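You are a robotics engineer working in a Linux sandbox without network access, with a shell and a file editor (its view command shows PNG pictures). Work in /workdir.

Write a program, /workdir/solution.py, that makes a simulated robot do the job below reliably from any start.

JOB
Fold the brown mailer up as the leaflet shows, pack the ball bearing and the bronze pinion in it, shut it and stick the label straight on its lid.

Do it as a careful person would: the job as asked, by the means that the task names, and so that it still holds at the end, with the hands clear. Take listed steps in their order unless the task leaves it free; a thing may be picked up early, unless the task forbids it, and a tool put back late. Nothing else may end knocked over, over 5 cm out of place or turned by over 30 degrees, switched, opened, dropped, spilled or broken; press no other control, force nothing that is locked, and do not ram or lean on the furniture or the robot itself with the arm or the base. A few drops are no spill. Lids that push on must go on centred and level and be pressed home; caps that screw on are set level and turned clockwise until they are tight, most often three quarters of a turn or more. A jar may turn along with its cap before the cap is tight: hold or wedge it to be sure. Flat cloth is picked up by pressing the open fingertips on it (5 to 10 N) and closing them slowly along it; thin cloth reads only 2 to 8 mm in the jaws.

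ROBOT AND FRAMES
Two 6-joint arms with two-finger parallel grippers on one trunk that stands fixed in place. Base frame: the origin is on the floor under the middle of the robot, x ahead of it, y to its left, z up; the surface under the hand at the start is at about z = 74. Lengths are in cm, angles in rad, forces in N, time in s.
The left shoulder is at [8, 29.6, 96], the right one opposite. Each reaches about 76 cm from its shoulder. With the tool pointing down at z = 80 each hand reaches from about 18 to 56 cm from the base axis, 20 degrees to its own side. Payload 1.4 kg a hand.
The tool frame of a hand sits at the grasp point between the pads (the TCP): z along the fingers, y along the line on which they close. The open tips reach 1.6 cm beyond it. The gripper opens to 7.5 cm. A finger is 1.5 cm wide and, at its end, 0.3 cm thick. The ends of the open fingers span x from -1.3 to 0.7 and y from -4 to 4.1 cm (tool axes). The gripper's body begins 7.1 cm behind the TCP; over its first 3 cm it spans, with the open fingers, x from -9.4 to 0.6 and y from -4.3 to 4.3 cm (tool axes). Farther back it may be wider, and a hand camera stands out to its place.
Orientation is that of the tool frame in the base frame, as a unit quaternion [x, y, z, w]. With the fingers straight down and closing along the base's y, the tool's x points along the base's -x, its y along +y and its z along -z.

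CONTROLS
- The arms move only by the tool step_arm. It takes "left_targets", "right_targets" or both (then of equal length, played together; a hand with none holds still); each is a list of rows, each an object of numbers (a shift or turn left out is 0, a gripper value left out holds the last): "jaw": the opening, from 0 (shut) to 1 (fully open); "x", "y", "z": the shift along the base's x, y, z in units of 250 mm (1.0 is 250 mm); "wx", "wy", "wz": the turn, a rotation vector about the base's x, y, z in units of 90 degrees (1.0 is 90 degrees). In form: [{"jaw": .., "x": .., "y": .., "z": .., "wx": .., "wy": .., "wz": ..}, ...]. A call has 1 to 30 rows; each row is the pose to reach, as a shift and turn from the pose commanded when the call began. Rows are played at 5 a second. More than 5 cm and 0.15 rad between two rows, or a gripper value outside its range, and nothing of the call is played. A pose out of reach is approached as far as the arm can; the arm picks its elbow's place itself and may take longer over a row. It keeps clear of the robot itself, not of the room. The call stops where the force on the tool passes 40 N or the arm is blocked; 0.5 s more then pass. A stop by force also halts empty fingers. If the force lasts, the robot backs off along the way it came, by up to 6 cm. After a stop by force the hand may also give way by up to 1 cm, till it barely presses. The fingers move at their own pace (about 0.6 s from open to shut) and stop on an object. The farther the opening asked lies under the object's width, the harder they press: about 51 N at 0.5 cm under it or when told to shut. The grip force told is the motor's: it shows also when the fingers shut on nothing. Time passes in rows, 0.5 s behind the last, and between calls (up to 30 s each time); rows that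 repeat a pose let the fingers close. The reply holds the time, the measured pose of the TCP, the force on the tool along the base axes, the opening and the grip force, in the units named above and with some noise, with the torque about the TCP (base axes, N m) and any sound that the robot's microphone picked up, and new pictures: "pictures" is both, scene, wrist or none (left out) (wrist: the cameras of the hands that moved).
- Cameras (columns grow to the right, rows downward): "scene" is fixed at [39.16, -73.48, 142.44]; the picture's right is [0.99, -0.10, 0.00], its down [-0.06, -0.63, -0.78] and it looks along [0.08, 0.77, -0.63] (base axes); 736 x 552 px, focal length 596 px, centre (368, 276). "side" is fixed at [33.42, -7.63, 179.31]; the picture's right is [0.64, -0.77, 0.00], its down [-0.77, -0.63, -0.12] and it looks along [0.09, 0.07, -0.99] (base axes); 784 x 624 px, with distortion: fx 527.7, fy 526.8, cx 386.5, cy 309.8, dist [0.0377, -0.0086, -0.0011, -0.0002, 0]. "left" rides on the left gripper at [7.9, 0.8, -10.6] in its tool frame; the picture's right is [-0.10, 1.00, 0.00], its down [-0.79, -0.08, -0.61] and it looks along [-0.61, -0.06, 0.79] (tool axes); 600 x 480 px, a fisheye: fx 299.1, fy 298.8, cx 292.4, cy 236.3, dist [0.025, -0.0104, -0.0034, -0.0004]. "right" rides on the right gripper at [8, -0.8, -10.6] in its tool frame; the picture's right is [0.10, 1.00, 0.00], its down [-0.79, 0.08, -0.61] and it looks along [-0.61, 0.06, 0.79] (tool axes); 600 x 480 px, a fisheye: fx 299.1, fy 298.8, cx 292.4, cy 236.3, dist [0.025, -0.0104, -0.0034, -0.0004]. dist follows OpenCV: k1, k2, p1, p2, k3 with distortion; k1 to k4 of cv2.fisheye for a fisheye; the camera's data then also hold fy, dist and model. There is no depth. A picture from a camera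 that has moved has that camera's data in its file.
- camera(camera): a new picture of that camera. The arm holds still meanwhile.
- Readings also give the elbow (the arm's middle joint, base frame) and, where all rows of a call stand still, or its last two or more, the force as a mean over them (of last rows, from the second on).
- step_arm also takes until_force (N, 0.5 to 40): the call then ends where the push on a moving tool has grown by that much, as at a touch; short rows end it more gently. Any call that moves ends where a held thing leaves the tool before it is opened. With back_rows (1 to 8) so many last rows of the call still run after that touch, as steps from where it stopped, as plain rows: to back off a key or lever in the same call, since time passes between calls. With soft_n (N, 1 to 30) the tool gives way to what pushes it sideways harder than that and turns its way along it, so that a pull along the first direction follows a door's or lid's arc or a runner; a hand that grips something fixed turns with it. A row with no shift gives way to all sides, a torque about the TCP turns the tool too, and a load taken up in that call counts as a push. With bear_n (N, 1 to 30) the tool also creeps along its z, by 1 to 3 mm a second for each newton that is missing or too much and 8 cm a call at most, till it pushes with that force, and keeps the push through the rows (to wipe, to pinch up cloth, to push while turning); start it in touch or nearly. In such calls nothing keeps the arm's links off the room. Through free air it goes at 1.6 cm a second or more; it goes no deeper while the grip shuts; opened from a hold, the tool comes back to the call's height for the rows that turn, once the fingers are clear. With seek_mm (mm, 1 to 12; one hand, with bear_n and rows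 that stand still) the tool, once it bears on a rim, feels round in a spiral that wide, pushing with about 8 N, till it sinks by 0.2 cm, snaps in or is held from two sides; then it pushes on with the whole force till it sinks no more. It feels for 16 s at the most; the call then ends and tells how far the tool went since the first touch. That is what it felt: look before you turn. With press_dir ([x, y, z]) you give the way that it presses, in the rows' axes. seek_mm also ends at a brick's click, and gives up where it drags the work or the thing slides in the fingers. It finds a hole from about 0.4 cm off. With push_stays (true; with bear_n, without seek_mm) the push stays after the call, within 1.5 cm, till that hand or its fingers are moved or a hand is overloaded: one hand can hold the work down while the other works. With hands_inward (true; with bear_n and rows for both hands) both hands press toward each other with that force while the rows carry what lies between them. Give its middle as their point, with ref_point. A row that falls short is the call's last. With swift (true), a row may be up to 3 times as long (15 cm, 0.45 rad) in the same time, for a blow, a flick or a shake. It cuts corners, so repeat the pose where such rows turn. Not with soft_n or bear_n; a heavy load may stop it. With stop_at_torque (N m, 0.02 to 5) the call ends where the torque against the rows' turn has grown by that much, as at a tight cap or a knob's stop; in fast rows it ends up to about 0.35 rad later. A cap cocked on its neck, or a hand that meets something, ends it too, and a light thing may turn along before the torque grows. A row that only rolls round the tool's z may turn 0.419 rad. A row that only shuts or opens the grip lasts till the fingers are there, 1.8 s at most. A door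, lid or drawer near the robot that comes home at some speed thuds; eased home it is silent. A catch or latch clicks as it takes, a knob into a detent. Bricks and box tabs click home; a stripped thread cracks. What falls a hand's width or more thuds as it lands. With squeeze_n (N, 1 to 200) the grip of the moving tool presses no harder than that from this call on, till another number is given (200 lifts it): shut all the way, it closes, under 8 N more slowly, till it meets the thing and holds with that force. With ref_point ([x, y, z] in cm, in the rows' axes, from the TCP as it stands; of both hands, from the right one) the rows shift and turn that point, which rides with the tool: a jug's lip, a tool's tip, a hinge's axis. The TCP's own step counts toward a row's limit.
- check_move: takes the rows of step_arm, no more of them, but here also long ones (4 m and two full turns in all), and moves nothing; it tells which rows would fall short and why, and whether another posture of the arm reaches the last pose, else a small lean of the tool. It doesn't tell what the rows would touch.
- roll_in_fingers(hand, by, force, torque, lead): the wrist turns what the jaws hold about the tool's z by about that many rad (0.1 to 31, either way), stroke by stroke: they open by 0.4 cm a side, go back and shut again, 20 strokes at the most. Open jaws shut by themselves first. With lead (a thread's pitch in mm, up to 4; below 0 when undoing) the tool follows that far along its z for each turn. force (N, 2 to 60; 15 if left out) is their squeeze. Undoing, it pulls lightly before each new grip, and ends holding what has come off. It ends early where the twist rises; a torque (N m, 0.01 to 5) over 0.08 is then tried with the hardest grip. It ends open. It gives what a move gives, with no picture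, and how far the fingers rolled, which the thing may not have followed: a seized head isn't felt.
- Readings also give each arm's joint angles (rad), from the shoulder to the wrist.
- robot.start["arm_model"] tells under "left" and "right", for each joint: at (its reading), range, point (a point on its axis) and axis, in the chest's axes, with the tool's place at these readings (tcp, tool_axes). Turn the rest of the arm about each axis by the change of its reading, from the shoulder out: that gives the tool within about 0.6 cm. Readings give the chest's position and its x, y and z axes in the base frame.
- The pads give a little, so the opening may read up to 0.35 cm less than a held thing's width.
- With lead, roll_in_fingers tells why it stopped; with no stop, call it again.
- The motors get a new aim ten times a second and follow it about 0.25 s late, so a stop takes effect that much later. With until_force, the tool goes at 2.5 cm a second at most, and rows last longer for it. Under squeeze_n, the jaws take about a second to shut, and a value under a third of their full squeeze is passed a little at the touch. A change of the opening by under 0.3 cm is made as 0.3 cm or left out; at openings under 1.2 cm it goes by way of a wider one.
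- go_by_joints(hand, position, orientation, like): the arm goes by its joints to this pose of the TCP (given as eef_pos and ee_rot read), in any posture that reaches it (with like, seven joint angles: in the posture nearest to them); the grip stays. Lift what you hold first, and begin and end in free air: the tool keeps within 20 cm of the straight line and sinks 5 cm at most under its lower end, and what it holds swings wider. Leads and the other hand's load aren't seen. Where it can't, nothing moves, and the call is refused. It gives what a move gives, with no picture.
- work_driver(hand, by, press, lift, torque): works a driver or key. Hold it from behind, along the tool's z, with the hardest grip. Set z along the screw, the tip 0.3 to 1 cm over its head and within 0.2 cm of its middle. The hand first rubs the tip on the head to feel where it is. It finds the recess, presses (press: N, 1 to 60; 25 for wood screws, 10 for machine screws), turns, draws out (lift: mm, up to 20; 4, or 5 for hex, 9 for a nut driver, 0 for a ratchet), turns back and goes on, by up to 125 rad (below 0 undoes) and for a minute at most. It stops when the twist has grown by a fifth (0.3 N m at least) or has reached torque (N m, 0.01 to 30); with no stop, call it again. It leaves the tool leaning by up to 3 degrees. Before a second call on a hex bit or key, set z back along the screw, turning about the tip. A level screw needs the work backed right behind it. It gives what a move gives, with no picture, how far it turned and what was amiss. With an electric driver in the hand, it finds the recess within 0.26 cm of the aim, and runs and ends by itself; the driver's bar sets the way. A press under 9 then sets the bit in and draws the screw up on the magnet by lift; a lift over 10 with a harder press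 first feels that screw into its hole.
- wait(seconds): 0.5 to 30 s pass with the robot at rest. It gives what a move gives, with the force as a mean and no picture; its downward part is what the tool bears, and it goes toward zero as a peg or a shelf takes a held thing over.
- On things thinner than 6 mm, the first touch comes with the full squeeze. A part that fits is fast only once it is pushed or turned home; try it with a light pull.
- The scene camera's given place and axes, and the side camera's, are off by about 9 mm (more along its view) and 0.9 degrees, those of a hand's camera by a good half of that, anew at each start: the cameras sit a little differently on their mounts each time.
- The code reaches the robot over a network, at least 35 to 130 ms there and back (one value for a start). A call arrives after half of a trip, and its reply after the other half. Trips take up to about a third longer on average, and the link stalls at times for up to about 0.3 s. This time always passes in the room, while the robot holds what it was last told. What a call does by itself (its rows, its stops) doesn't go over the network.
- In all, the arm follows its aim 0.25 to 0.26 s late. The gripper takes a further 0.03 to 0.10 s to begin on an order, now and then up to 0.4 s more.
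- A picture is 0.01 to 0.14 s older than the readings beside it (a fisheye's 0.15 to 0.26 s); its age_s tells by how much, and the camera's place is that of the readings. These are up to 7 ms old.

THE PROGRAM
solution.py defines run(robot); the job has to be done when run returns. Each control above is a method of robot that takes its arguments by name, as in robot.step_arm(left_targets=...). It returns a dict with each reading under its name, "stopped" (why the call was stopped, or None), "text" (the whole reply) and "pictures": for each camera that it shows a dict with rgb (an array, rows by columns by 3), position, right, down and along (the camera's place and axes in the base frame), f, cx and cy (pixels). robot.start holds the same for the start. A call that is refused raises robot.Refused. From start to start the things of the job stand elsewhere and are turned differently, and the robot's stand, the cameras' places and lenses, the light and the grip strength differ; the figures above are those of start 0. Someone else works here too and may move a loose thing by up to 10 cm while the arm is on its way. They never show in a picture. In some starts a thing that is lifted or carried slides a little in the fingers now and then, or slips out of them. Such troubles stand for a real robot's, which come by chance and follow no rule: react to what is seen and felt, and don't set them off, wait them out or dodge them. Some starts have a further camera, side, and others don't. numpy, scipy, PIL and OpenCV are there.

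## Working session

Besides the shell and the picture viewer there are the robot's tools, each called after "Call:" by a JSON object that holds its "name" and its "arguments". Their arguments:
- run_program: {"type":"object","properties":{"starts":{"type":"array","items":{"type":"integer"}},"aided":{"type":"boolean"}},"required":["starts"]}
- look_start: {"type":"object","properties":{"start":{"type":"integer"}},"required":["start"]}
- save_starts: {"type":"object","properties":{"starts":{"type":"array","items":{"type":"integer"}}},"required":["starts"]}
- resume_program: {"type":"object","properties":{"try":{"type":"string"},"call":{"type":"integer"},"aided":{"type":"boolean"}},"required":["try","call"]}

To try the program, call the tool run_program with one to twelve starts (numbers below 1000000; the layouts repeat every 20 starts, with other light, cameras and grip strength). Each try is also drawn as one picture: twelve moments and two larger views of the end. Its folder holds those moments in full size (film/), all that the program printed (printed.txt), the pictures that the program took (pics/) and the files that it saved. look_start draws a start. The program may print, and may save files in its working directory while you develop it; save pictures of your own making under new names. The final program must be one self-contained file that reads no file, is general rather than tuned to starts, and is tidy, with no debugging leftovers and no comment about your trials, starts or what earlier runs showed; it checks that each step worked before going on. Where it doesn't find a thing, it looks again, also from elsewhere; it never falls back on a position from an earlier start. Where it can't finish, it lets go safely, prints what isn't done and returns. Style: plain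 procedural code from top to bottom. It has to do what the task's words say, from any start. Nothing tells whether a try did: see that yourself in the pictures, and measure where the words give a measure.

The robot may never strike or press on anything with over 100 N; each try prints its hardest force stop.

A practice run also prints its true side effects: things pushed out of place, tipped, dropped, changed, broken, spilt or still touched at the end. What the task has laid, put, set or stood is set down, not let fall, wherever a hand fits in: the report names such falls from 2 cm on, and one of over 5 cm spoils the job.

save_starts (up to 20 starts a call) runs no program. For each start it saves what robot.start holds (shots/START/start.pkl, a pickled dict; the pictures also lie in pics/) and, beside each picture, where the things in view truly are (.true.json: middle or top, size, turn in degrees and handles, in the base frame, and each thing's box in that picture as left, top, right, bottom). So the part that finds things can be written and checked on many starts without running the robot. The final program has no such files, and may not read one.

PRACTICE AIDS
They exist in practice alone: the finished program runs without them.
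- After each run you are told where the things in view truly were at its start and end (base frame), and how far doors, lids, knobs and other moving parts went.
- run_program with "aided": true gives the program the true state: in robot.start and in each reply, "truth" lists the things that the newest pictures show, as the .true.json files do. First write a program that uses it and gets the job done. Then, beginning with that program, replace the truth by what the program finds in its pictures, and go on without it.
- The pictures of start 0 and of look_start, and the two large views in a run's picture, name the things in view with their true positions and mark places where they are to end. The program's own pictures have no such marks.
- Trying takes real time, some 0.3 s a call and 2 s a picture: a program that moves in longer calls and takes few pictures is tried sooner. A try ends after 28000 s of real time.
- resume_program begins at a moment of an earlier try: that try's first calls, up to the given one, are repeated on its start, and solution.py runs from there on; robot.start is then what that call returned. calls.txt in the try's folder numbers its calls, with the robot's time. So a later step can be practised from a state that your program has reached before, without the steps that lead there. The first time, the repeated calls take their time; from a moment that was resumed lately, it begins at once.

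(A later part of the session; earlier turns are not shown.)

Call:
{"name": "run_program", "arguments": {"starts": [11,16,2,3,4,5], "aided": true}}

```text
start 11: the program ran to its end; ended at 413 s after 258 calls; force stops 0; side effects: none; picture: runs/067_start11/film.png
truly, at the start (base frame, cm): brown mailer middle [45.1, 0.6, 74.1], turned -75.0 degrees; ball bearing middle [45.1, 33.4, 76.0], turned -85.0 degrees; brown mailer inside top [45.5, 0.7, 74.3], turned -75.0 degrees; bronze pinion middle [55.0, 34.2, 76.0], turned -85.0 degrees; label middle [46.7, -30.0, 81.5], turned -78.0 degrees; brown mailer front wall middle [36.5, -1.7, 74.1], turned to 0.0 degrees (shut 90.0, open 0.0); brown mailer right front ear middle [39.6, -12.9, 74.1], turned to -0.0 degrees (shut 90.0, open 0.0); brown mailer right outer wall middle [48.4, -11.4, 74.1], turned to -0.0 degrees (shut 90.0, open 0.0); brown mailer left front ear middle [33.6, 9.5, 74.1], turned to -0.0 degrees (shut 90.0, open 0.0); brown mailer right wall top middle [49.2, -14.6, 74.1], turned to 0.0 degrees (shut 90.0, open 0.0); brown mailer right inner wall middle [50.1, -17.9, 74.1], turned to 0.0 degrees (shut 90.0, open 0.0); brown mailer left outer wall middle [41.9, 12.6, 74.1], turned to -0.0 degrees (shut 90.0, open 0.0); brown mailer back wall middle [53.8, 2.9, 74.1], turned to -0.0 degrees (shut 90.0, open 0.0); brown mailer right back ear middle [56.7, -8.3, 74.1], turned to 0.0 degrees (shut 90.0, open 0.0); brown mailer left wall top middle [41.0, 15.8, 74.1], turned to 0.0 degrees (shut 90.0, open 0.0); label feeder middle [51.1, -29.0, 77.7], turned -78.0 degrees
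truly, at the end (base frame, cm): brown mailer middle [38.7, 3.2, 74.1], turned -92.0 degrees; ball bearing middle [45.1, 33.4, 76.0], turned -85.0 degrees; brown mailer inside top [39.1, 3.2, 74.3], turned -92.0 degrees; bronze pinion middle [55.0, 34.2, 76.0], turned -85.0 degrees; label middle [46.7, -30.0, 81.5], turned -78.0 degrees; brown mailer left lid wing middle [46.2, 13.4, 86.0], turned to 0.0 degrees (shut 90.0, open 0.0); brown mailer right lid wing middle [45.3, -7.5, 86.0], turned to 0.1 degrees (shut 90.0, open 0.0); brown mailer right inner wall middle [37.9, -15.9, 74.2], turned to 0.3 degrees (shut 90.0, open 0.0); brown mailer left wall top middle [39.0, 12.2, 80.3], turned to 77.3 degrees (shut 90.0, open 0.0); label feeder middle [51.1, -29.0, 77.7], turned -78.0 degrees; brown mailer right wall top middle [38.0, -12.5, 74.2], turned to -0.2 degrees (shut 90.0, open 0.0); brown mailer left outer wall middle [39.1, 12.6, 77.2], turned to 89.7 degrees (shut 90.0, open 0.0); brown mailer left inner wall middle [39.0, 11.9, 77.4], turned to 101.9 degrees (shut 90.0, open 0.0); parts board middle [50.0, 33.8, 74.6], turned -85.0 degrees; brown mailer left back ear middle [42.6, 12.1, 77.3], turned to 89.5 degrees (shut 90.0, open 0.0); brown mailer right front ear middle [34.9, -5.7, 77.2], turned to 87.7 degrees (shut 90.0, open 0.0)
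truly, parts that move: brown mailer front wall turns from 90 (shut) to 0 (open) degrees: 0 at the start, 0 to 161.1 on the way, 88.1 at the end; brown mailer right front ear turns from 90 (shut) to 0 (open) degrees: -0 at the start, -77.5 to 165.1 on the way, 87.7 at the end; brown mailer right outer wall turns from 90 (shut) to 0 (open) degrees: -0 at the start, -0.2 to 2.1 on the way, 0.5 at the end; brown mailer left front ear turns from 90 (shut) to 0 (open) degrees: -0 at the start, -77.5 to 163.8 on the way, 89.5 at the end; brown mailer right wall top turns from 90 (shut) to 0 (open) degrees: 0 at the start, -0.3 to 0 on the way, -0.2 at the end; brown mailer right inner wall turns from 90 (shut) to 0 (open) degrees: 0 at the start, 0 to 0.3 on the way, 0.3 at the end; brown mailer left outer wall turns from 90 (shut) to 0 (open) degrees: -0 at the start, -0 to 90.4 on the way, 89.7 at the end; brown mailer back wall turns from 90 (shut) to 0 (open) degrees: -0 at the start, -0 to 149.5 on the way, 83.9 at the end
Could not fold the left wall: the tabs do not click.
Not done: fold the left wall, raise the right wall, fold the right wall, pack the ball bearing, pack the bronze pinion, crease the wings, fold the wings, fold the tuck flap, shut the lid, peel the label, stick the label on

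start 16: the program ran to its end; ended at 412 s after 250 calls; force stops 0; side effects: none; picture: runs/067_start16/film.png
truly, at the start (base frame, cm): brown mailer middle [42.6, 3.3, 74.1], turned -94.0 degrees; ball bearing middle [45.0, 33.8, 76.0], turned -92.0 degrees; brown mailer inside top [43.0, 3.3, 74.3], turned -94.0 degrees; bronze pinion middle [55.0, 33.5, 76.0], turned -92.0 degrees; label middle [47.9, -30.0, 81.5], turned -58.0 degrees; brown mailer right front ear middle [33.0, -7.7, 74.1], turned to -0.0 degrees (shut 90.0, open 0.0); brown mailer front wall middle [33.7, 3.9, 74.1], turned to 0.0 degrees (shut 90.0, open 0.0); brown mailer right outer wall middle [41.8, -9.1, 74.1], turned to -0.0 degrees (shut 90.0, open 0.0); brown mailer right wall top middle [41.6, -12.4, 74.1], turned to 0.0 degrees (shut 90.0, open 0.0); brown mailer right inner wall middle [41.3, -15.8, 74.1], turned to 0.0 degrees (shut 90.0, open 0.0); brown mailer left front ear middle [34.6, 15.5, 74.1], turned to -0.0 degrees (shut 90.0, open 0.0); brown mailer right back ear middle [50.6, -8.9, 74.1], turned to 0.0 degrees (shut 90.0, open 0.0); brown mailer back wall middle [51.6, 2.7, 74.1], turned to -0.0 degrees (shut 90.0, open 0.0); brown mailer left outer wall middle [43.4, 15.7, 74.1], turned to -0.0 degrees (shut 90.0, open 0.0); brown mailer left wall top middle [43.7, 19.1, 74.1], turned to 0.0 degrees (shut 90.0, open 0.0); label feeder middle [51.8, -27.6, 77.7], turned -58.0 degrees
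truly, at the end (base frame, cm): brown mailer middle [37.5, 3.1, 74.2], turned -88.0 degrees; ball bearing middle [45.0, 33.8, 76.0], turned -92.0 degrees; brown mailer inside top [37.9, 3.1, 74.3], turned -88.0 degrees; bronze pinion middle [55.0, 33.5, 76.0], turned -92.0 degrees; label middle [47.9, -30.0, 81.5], turned -58.0 degrees; brown mailer left lid wing middle [44.3, 13.7, 86.0], turned to 0.0 degrees (shut 90.0, open 0.0); brown mailer right lid wing middle [44.8, -7.2, 86.0], turned to 0.1 degrees (shut 90.0, open 0.0); brown mailer left wall top middle [37.3, 12.1, 80.4], turned to 69.7 degrees (shut 90.0, open 0.0); brown mailer right inner wall middle [38.1, -16.1, 74.2], turned to 0.2 degrees (shut 90.0, open 0.0); label feeder middle [51.8, -27.6, 77.7], turned -58.0 degrees; brown mailer right wall top middle [38.0, -12.7, 74.2], turned to -0.2 degrees (shut 90.0, open 0.0); brown mailer left outer wall middle [37.3, 12.4, 77.2], turned to 89.7 degrees (shut 90.0, open 0.0); brown mailer left front ear middle [33.9, 12.0, 77.2], turned to 89.5 degrees (shut 90.0, open 0.0); brown mailer left inner wall middle [37.3, 11.6, 77.5], turned to 107.6 degrees (shut 90.0, open 0.0); parts board middle [50.0, 33.7, 74.6], turned -92.0 degrees; brown mailer left back ear middle [40.9, 12.2, 77.3], turned to 89.5 degrees (shut 90.0, open 0.0)
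truly, parts that move: brown mailer right front ear turns from 90 (shut) to 0 (open) degrees: -0 at the start, -78.5 to 163.2 on the way, 87 at the end; brown mailer front wall turns from 90 (shut) to 0 (open) degrees: 0 at the start, 0 to 161.3 on the way, 87.1 at the end; brown mailer right outer wall turns from 90 (shut) to 0 (open) degrees: -0 at the start, -0.1 to 2.3 on the way, 0 at the end; brown mailer right wall top turns from 90 (shut) to 0 (open) degrees: 0 at the start, -0.2 to 0 on the way, -0.2 at the end; brown mailer right inner wall turns from 90 (shut) to 0 (open) degrees: 0 at the start, 0 to 0.3 on the way, 0.2 at the end; brown mailer left front ear turns from 90 (shut) to 0 (open) degrees: -0 at the start, -78.5 to 165 on the way, 89.5 at the end; brown mailer right back ear turns from 90 (shut) to 0 (open) degrees: 0 at the start, -26 to 165.3 on the way, 85.8 at the end; brown mailer back wall turns from 90 (shut) to 0 (open) degrees: -0 at the start, -0 to 148.5 on the way, 84.4 at the end
Could not fold the left wall: the tabs do not click.
Not done: fold the left wall, raise the right wall, fold the right wall, pack the ball bearing, pack the bronze pinion, crease the wings, fold the wings, fold the tuck flap, shut the lid, peel the label, stick the label on

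start 2: the program ran to its end; ended at 403 s after 255 calls; force stops 0; side effects: none; picture: runs/067_start2/film.png
truly, at the start (base frame, cm): brown mailer middle [43.0, -0.7, 74.1], turned -83.0 degrees; ball bearing middle [45.4, 35.4, 76.0], turned -93.0 degrees; brown mailer inside top [43.4, -0.7, 74.3], turned -83.0 degrees; bronze pinion middle [55.4, 35.0, 76.0], turned -93.0 degrees; label middle [47.3, -33.3, 81.5], turned -70.0 degrees; brown mailer right front ear middle [35.6, -13.3, 74.1], turned to -0.0 degrees (shut 90.0, open 0.0); brown mailer front wall middle [34.1, -1.8, 74.1], turned to 0.0 degrees (shut 90.0, open 0.0); brown mailer right outer wall middle [44.4, -13.0, 74.1], turned to -0.0 degrees (shut 90.0, open 0.0); brown mailer right wall top middle [44.8, -16.4, 74.1], turned to 0.0 degrees (shut 90.0, open 0.0); brown mailer right inner wall middle [45.2, -19.7, 74.1], turned to 0.0 degrees (shut 90.0, open 0.0); brown mailer left front ear middle [32.9, 9.8, 74.1], turned to -0.0 degrees (shut 90.0, open 0.0); brown mailer right back ear middle [53.1, -11.2, 74.1], turned to 0.0 degrees (shut 90.0, open 0.0); brown mailer back wall middle [51.9, 0.3, 74.1], turned to -0.0 degrees (shut 90.0, open 0.0); brown mailer left outer wall middle [41.5, 11.6, 74.1], turned to -0.0 degrees (shut 90.0, open 0.0); label feeder middle [51.5, -31.7, 77.7], turned -70.0 degrees; brown mailer left wall top middle [41.1, 15.0, 74.1], turned to 0.0 degrees (shut 90.0, open 0.0)
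truly, at the end (base frame, cm): brown mailer middle [38.0, 2.9, 74.1], turned -88.0 degrees; ball bearing middle [45.4, 35.4, 76.0], turned -93.0 degrees; brown mailer inside top [38.4, 2.9, 74.3], turned -88.0 degrees; bronze pinion middle [55.4, 35.0, 76.0], turned -93.0 degrees; label middle [47.3, -33.3, 81.5], turned -70.0 degrees; brown mailer left lid wing middle [44.8, 13.6, 86.0], turned to 0.0 degrees (shut 90.0, open 0.0); brown mailer left wall top middle [37.5, 15.9, 79.3], turned to 52.9 degrees (shut 90.0, open 0.0); brown mailer left inner wall middle [37.6, 12.9, 80.3], turned to 62.2 degrees (shut 90.0, open 0.0); brown mailer right lid wing middle [45.6, -7.3, 86.0], turned to 0.1 degrees (shut 90.0, open 0.0); brown mailer right inner wall middle [38.7, -16.2, 74.2], turned to 0.2 degrees (shut 90.0, open 0.0); brown mailer left outer wall middle [37.6, 14.2, 76.6], turned to 51.8 degrees (shut 90.0, open 0.0); label feeder middle [51.5, -31.7, 77.7], turned -70.0 degrees; brown mailer left back ear middle [41.3, 12.2, 77.3], turned to 85.8 degrees (shut 90.0, open 0.0); brown mailer left front ear middle [34.2, 11.9, 77.2], turned to 87.2 degrees (shut 90.0, open 0.0); brown mailer right wall top middle [38.6, -12.8, 74.2], turned to -0.0 degrees (shut 90.0, open 0.0); brown mailer tuck flap middle [46.0, 3.2, 94.3], turned to 0.0 degrees (shut 90.0, open 0.0)
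truly, parts that move: brown mailer right front ear turns from 90 (shut) to 0 (open) degrees: -0 at the start, -76.8 to 164 on the way, 87.9 at the end; brown mailer front wall turns from 90 (shut) to 0 (open) degrees: 0 at the start, 0 to 160.9 on the way, 86.1 at the end; brown mailer right outer wall turns from 90 (shut) to 0 (open) degrees: -0 at the start, -0.2 to 2.2 on the way, 0.3 at the end; brown mailer right wall top turns from 90 (shut) to 0 (open) degrees: 0 at the start, -0.2 to 0 on the way, -0 at the end; brown mailer right inner wall turns from 90 (shut) to 0 (open) degrees: 0 at the start, 0 to 0.3 on the way, 0.2 at the end; brown mailer left front ear turns from 90 (shut) to 0 (open) degrees: -0 at the start, -76.8 to 164.2 on the way, 87.2 at the end; brown mailer right back ear turns from 90 (shut) to 0 (open) degrees: 0 at the start, -28.1 to 167.7 on the way, 87.4 at the end; brown mailer back wall turns from 90 (shut) to 0 (open) degrees: -0 at the start, -0 to 149.6 on the way, 83.6 at the end
Could not fold the left wall: the tabs do not click.
Not done: fold the left wall, raise the right wall, fold the right wall, pack the ball bearing, pack the bronze pinion, crease the wings, fold the wings, fold the tuck flap, shut the lid, peel the label, stick the label on

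start 3: the program ran to its end; ended at 462 s after 343 calls; force stops 0; side effects: none; picture: runs/067_start3/film.png
truly, at the start (base frame, cm): brown mailer middle [43.8, 1.8, 74.1], turned -108.0 degrees; ball bearing middle [46.0, 36.0, 76.0], turned -94.0 degrees; brown mailer inside top [44.2, 1.7, 74.3], turned -108.0 degrees; bronze pinion middle [56.0, 35.4, 76.0], turned -94.0 degrees; label middle [49.0, -29.0, 81.5], turned -105.0 degrees; brown mailer right front ear middle [31.9, -6.5, 74.1], turned to -0.0 degrees (shut 90.0, open 0.0); brown mailer right wall top middle [39.0, -13.2, 74.1], turned to 0.0 degrees (shut 90.0, open 0.0); brown mailer right outer wall middle [40.0, -10.0, 74.1], turned to -0.0 degrees (shut 90.0, open 0.0); brown mailer right inner wall middle [38.0, -16.4, 74.1], turned to 0.0 degrees (shut 90.0, open 0.0); brown mailer front wall middle [35.3, 4.5, 74.1], turned to 0.0 degrees (shut 90.0, open 0.0); brown mailer right back ear middle [48.6, -12.0, 74.1], turned to 0.0 degrees (shut 90.0, open 0.0); brown mailer back wall middle [52.4, -0.9, 74.1], turned to -0.0 degrees (shut 90.0, open 0.0); brown mailer right lid wing middle [57.6, -13.6, 74.1], turned to 0.0 degrees (shut 90.0, open 0.0); brown mailer left front ear middle [39.0, 15.6, 74.1], turned to -0.0 degrees (shut 90.0, open 0.0); label feeder middle [53.3, -30.2, 77.7], turned -105.0 degrees; brown mailer left outer wall middle [47.6, 13.6, 74.1], turned to -0.0 degrees (shut 90.0, open 0.0)
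truly, at the end (base frame, cm): brown mailer middle [38.6, 3.9, 74.1], turned -92.0 degrees; ball bearing middle [46.0, 36.0, 76.0], turned -94.0 degrees; brown mailer inside top [39.0, 3.9, 74.3], turned -92.0 degrees; bronze pinion middle [56.0, 35.4, 76.0], turned -94.0 degrees; label middle [49.0, -29.0, 81.5], turned -105.0 degrees; brown mailer left lid wing middle [46.0, 14.1, 86.0], turned to 0.0 degrees (shut 90.0, open 0.0); brown mailer left wall top middle [38.9, 12.9, 80.4], turned to 69.6 degrees (shut 90.0, open 0.0); brown mailer right lid wing middle [45.3, -6.8, 86.0], turned to 0.1 degrees (shut 90.0, open 0.0); brown mailer right inner wall middle [37.9, -15.2, 74.2], turned to 0.2 degrees (shut 90.0, open 0.0); brown mailer left front ear middle [35.4, 13.0, 77.2], turned to 89.5 degrees (shut 90.0, open 0.0); brown mailer left outer wall middle [38.9, 13.3, 77.2], turned to 89.8 degrees (shut 90.0, open 0.0); brown mailer left inner wall middle [38.9, 12.5, 77.5], turned to 108.2 degrees (shut 90.0, open 0.0); brown mailer right wall top middle [38.1, -11.9, 74.2], turned to -0.1 degrees (shut 90.0, open 0.0); label feeder middle [53.3, -30.2, 77.7], turned -105.0 degrees; brown mailer left back ear middle [42.5, 12.8, 77.3], turned to 89.5 degrees (shut 90.0, open 0.0); parts board middle [51.0, 35.7, 74.6], turned -94.0 degrees
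truly, parts that move: brown mailer right front ear turns from 90 (shut) to 0 (open) degrees: -0 at the start, -78.9 to 164.5 on the way, 87.6 at the end; brown mailer right wall top turns from 90 (shut) to 0 (open) degrees: 0 at the start, -0.2 to 0 on the way, -0.1 at the end; brown mailer right outer wall turns from 90 (shut) to 0 (open) degrees: -0 at the start, -0.2 to 2.2 on the way, 0.2 at the end; brown mailer right inner wall turns from 90 (shut) to 0 (open) degrees: 0 at the start, 0 to 0.3 on the way, 0.2 at the end; brown mailer front wall turns from 90 (shut) to 0 (open) degrees: 0 at the start, 0 to 161.5 on the way, 86.2 at the end; brown mailer right back ear turns from 90 (shut) to 0 (open) degrees: 0 at the start, -31.5 to 166.5 on the way, 85.9 at the end; brown mailer back wall turns from 90 (shut) to 0 (open) degrees: -0 at the start, -0 to 150.5 on the way, 84.3 at the end; brown mailer right lid wing turns from 90 (shut) to 0 (open) degrees: 0 at the start, 0 to 0.1 on the way, 0.1 at the end
Could not fold the left wall: the tabs do not click.
Not done: fold the left wall, raise the right wall, fold the right wall, pack the ball bearing, pack the bronze pinion, crease the wings, fold the wings, fold the tuck flap, shut the lid, peel the label, stick the label on

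start 4: the program ran to its end; ended at 501 s after 378 calls; force stops 0; side effects: none; picture: runs/067_start4/film.png
truly, at the start (base frame, cm): brown mailer middle [43.9, 2.4, 74.1], turned -102.0 degrees; ball bearing middle [44.1, 35.2, 76.0], turned -93.0 degrees; brown mailer inside top [44.3, 2.4, 74.3], turned -102.0 degrees; bronze pinion middle [54.1, 34.7, 76.0], turned -93.0 degrees; label middle [47.6, -32.0, 81.5], turned -91.0 degrees; brown mailer right front ear middle [33.0, -7.2, 74.1], turned to -0.0 degrees (shut 90.0, open 0.0); brown mailer left front ear middle [37.7, 15.6, 74.1], turned to -0.0 degrees (shut 90.0, open 0.0); brown mailer right wall top middle [40.8, -13.0, 74.1], turned to 0.0 degrees (shut 90.0, open 0.0); brown mailer right outer wall middle [41.4, -9.7, 74.1], turned to -0.0 degrees (shut 90.0, open 0.0); brown mailer right inner wall middle [40.1, -16.3, 74.1], turned to 0.0 degrees (shut 90.0, open 0.0); brown mailer front wall middle [35.2, 4.2, 74.1], turned to 0.0 degrees (shut 90.0, open 0.0); brown mailer left inner wall middle [47.8, 21.2, 74.1], turned to 0.0 degrees (shut 90.0, open 0.0); brown mailer left wall top middle [47.1, 17.9, 74.1], turned to 0.0 degrees (shut 90.0, open 0.0); brown mailer left outer wall middle [46.4, 14.6, 74.1], turned to -0.0 degrees (shut 90.0, open 0.0); brown mailer right back ear middle [50.2, -10.7, 74.1], turned to 0.0 degrees (shut 90.0, open 0.0); parts board middle [49.1, 34.9, 74.6], turned -93.0 degrees
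truly, at the end (base frame, cm): brown mailer middle [38.0, 3.2, 74.1], turned -87.0 degrees; ball bearing middle [44.1, 35.2, 76.0], turned -93.0 degrees; brown mailer inside top [38.4, 3.2, 74.3], turned -87.0 degrees; bronze pinion middle [54.1, 34.7, 76.0], turned -93.0 degrees; label middle [47.6, -32.0, 81.5], turned -91.0 degrees; brown mailer left lid wing middle [44.5, 14.0, 86.0], turned to 0.0 degrees (shut 90.0, open 0.0); brown mailer left wall top middle [37.4, 16.2, 79.3], turned to 54.5 degrees (shut 90.0, open 0.0); brown mailer left inner wall middle [37.5, 13.3, 80.5], turned to 57.0 degrees (shut 90.0, open 0.0); brown mailer right lid wing middle [45.4, -6.9, 86.0], turned to 0.1 degrees (shut 90.0, open 0.0); brown mailer right inner wall middle [38.8, -15.9, 74.2], turned to 0.2 degrees (shut 90.0, open 0.0); brown mailer left outer wall middle [37.5, 14.4, 76.6], turned to 51.6 degrees (shut 90.0, open 0.0); label feeder middle [52.1, -32.1, 77.7], turned -91.0 degrees; brown mailer right wall top middle [38.7, -12.6, 74.2], turned to 0.1 degrees (shut 90.0, open 0.0); brown mailer left back ear middle [41.1, 12.5, 77.3], turned to 87.1 degrees (shut 90.0, open 0.0); brown mailer left front ear middle [34.1, 12.2, 77.2], turned to 86.4 degrees (shut 90.0, open 0.0); parts board middle [49.1, 34.9, 74.6], turned -93.0 degrees
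truly, parts that move: brown mailer right front ear turns from 90 (shut) to 0 (open) degrees: -0 at the start, -77 to 164.5 on the way, 87.4 at the end; brown mailer left front ear turns from 90 (shut) to 0 (open) degrees: -0 at the start, -77 to 162.8 on the way, 86.4 at the end; brown mailer right wall top turns from 90 (shut) to 0 (open) degrees: 0 at the start, -0.2 to 0.1 on the way, 0.1 at the end; brown mailer right outer wall turns from 90 (shut) to 0 (open) degrees: -0 at the start, -0.3 to 2.3 on the way, 0.2 at the end; brown mailer right inner wall turns from 90 (shut) to 0 (open) degrees: 0 at the start, 0 to 0.3 on the way, 0.2 at the end; brown mailer front wall turns from 90 (shut) to 0 (open) degrees: 0 at the start, 0 to 160.9 on the way, 86.4 at the end; brown mailer left inner wall turns from 90 (shut) to 0 (open) degrees: 0 at the start, -0.1 to 98 on the way, 57 at the end; brown mailer left wall top turns from 90 (shut) to 0 (open) degrees: 0 at the start, -0.1 to 93.9 on the way, 54.5 at the end
Could not fold the left wall: the tabs do not click.
Not done: fold the left wall, raise the right wall, fold the right wall, pack the ball bearing, pack the bronze pinion, crease the wings, fold the wings, fold the tuck flap, shut the lid, peel the label, stick the label on

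start 5: the program ran to its end; ended at 410 s after 255 calls; force stops 0; side effects: none; picture: runs/067_start5/film.png
truly, at the start (base frame, cm): brown mailer middle [42.1, 0.1, 74.1], turned -71.0 degrees; ball bearing middle [45.0, 34.5, 76.0], turned -90.0 degrees; brown mailer inside top [42.5, 0.2, 74.3], turned -71.0 degrees; bronze pinion middle [55.0, 34.4, 76.0], turned -90.0 degrees; label middle [48.8, -28.5, 81.5], turned -112.0 degrees; brown mailer front wall middle [33.7, -2.8, 74.1], turned to 0.0 degrees (shut 90.0, open 0.0); brown mailer right front ear middle [37.6, -13.8, 74.1], turned to -0.0 degrees (shut 90.0, open 0.0); brown mailer right outer wall middle [46.2, -11.7, 74.1], turned to -0.0 degrees (shut 90.0, open 0.0); brown mailer left front ear middle [30.0, 8.2, 74.1], turned to -0.0 degrees (shut 90.0, open 0.0); brown mailer right wall top middle [47.3, -14.9, 74.1], turned to 0.0 degrees (shut 90.0, open 0.0); brown mailer right inner wall middle [48.4, -18.0, 74.1], turned to 0.0 degrees (shut 90.0, open 0.0); brown mailer left outer wall middle [38.1, 11.8, 74.1], turned to -0.0 degrees (shut 90.0, open 0.0); brown mailer back wall middle [50.6, 3.0, 74.1], turned to -0.0 degrees (shut 90.0, open 0.0); brown mailer right back ear middle [54.3, -8.0, 74.1], turned to 0.0 degrees (shut 90.0, open 0.0); brown mailer left wall top middle [37.0, 15.0, 74.1], turned to 0.0 degrees (shut 90.0, open 0.0); brown mailer left back ear middle [46.7, 13.9, 74.1], turned to 0.0 degrees (shut 90.0, open 0.0)
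truly, at the end (base frame, cm): brown mailer middle [38.4, 3.0, 74.1], turned -89.0 degrees; ball bearing middle [45.0, 34.5, 76.0], turned -90.0 degrees; brown mailer inside top [38.8, 3.0, 74.3], turned -89.0 degrees; bronze pinion middle [55.0, 34.4, 76.0], turned -90.0 degrees; label middle [48.8, -28.5, 81.5], turned -112.0 degrees; brown mailer left lid wing middle [45.0, 13.6, 86.1], turned to 0.0 degrees (shut 90.0, open 0.0); brown mailer left wall top middle [38.1, 16.0, 79.3], turned to 55.3 degrees (shut 90.0, open 0.0); brown mailer left inner wall middle [38.1, 13.0, 80.2], turned to 61.3 degrees (shut 90.0, open 0.0); brown mailer right lid wing middle [45.4, -7.3, 86.1], turned to 0.1 degrees (shut 90.0, open 0.0); brown mailer right inner wall middle [38.8, -16.1, 74.2], turned to 0.3 degrees (shut 90.0, open 0.0); brown mailer left outer wall middle [38.1, 14.2, 76.6], turned to 51.8 degrees (shut 90.0, open 0.0); brown mailer left front ear middle [34.7, 12.0, 77.2], turned to 87.8 degrees (shut 90.0, open 0.0); brown mailer right wall top middle [38.7, -12.8, 74.2], turned to -0.0 degrees (shut 90.0, open 0.0); brown mailer left back ear middle [41.7, 12.3, 77.3], turned to 86.1 degrees (shut 90.0, open 0.0); label feeder middle [53.0, -30.2, 77.7], turned -112.0 degrees; brown mailer tuck flap middle [45.8, 3.2, 94.4], turned to -0.0 degrees (shut 90.0, open 0.0)
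truly, parts that move: brown mailer front wall turns from 90 (shut) to 0 (open) degrees: 0 at the start, 0 to 161.3 on the way, 86.9 at the end; brown mailer right front ear turns from 90 (shut) to 0 (open) degrees: -0 at the start, -78.5 to 163.4 on the way, 87.1 at the end; brown mailer right outer wall turns from 90 (shut) to 0 (open) degrees: -0 at the start, -0.4 to 2.3 on the way, 0.1 at the end; brown mailer left front ear turns from 90 (shut) to 0 (open) degrees: -0 at the start, -78.5 to 165.6 on the way, 87.8 at the end; brown mailer right wall top turns from 90 (shut) to 0 (open) degrees: 0 at the start, -0.3 to 0 on the way, -0 at the end; brown mailer right inner wall turns from 90 (shut) to 0 (open) degrees: 0 at the start, 0 to 0.3 on the way, 0.3 at the end; brown mailer left outer wall turns from 90 (shut) to 0 (open) degrees: -0 at the start, -0 to 90.5 on the way, 51.8 at the end; brown mailer back wall turns from 90 (shut) to 0 (open) degrees: -0 at the start, -0 to 150.6 on the way, 85.3 at the end
Could not fold the left wall: the tabs do not click.
Not done: fold the left wall, raise the right wall, fold the right wall, pack the ball bearing, pack the bronze pinion, crease the wings, fold the wings, fold the tuck flap, shut the lid, peel the label, stick the label on
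```

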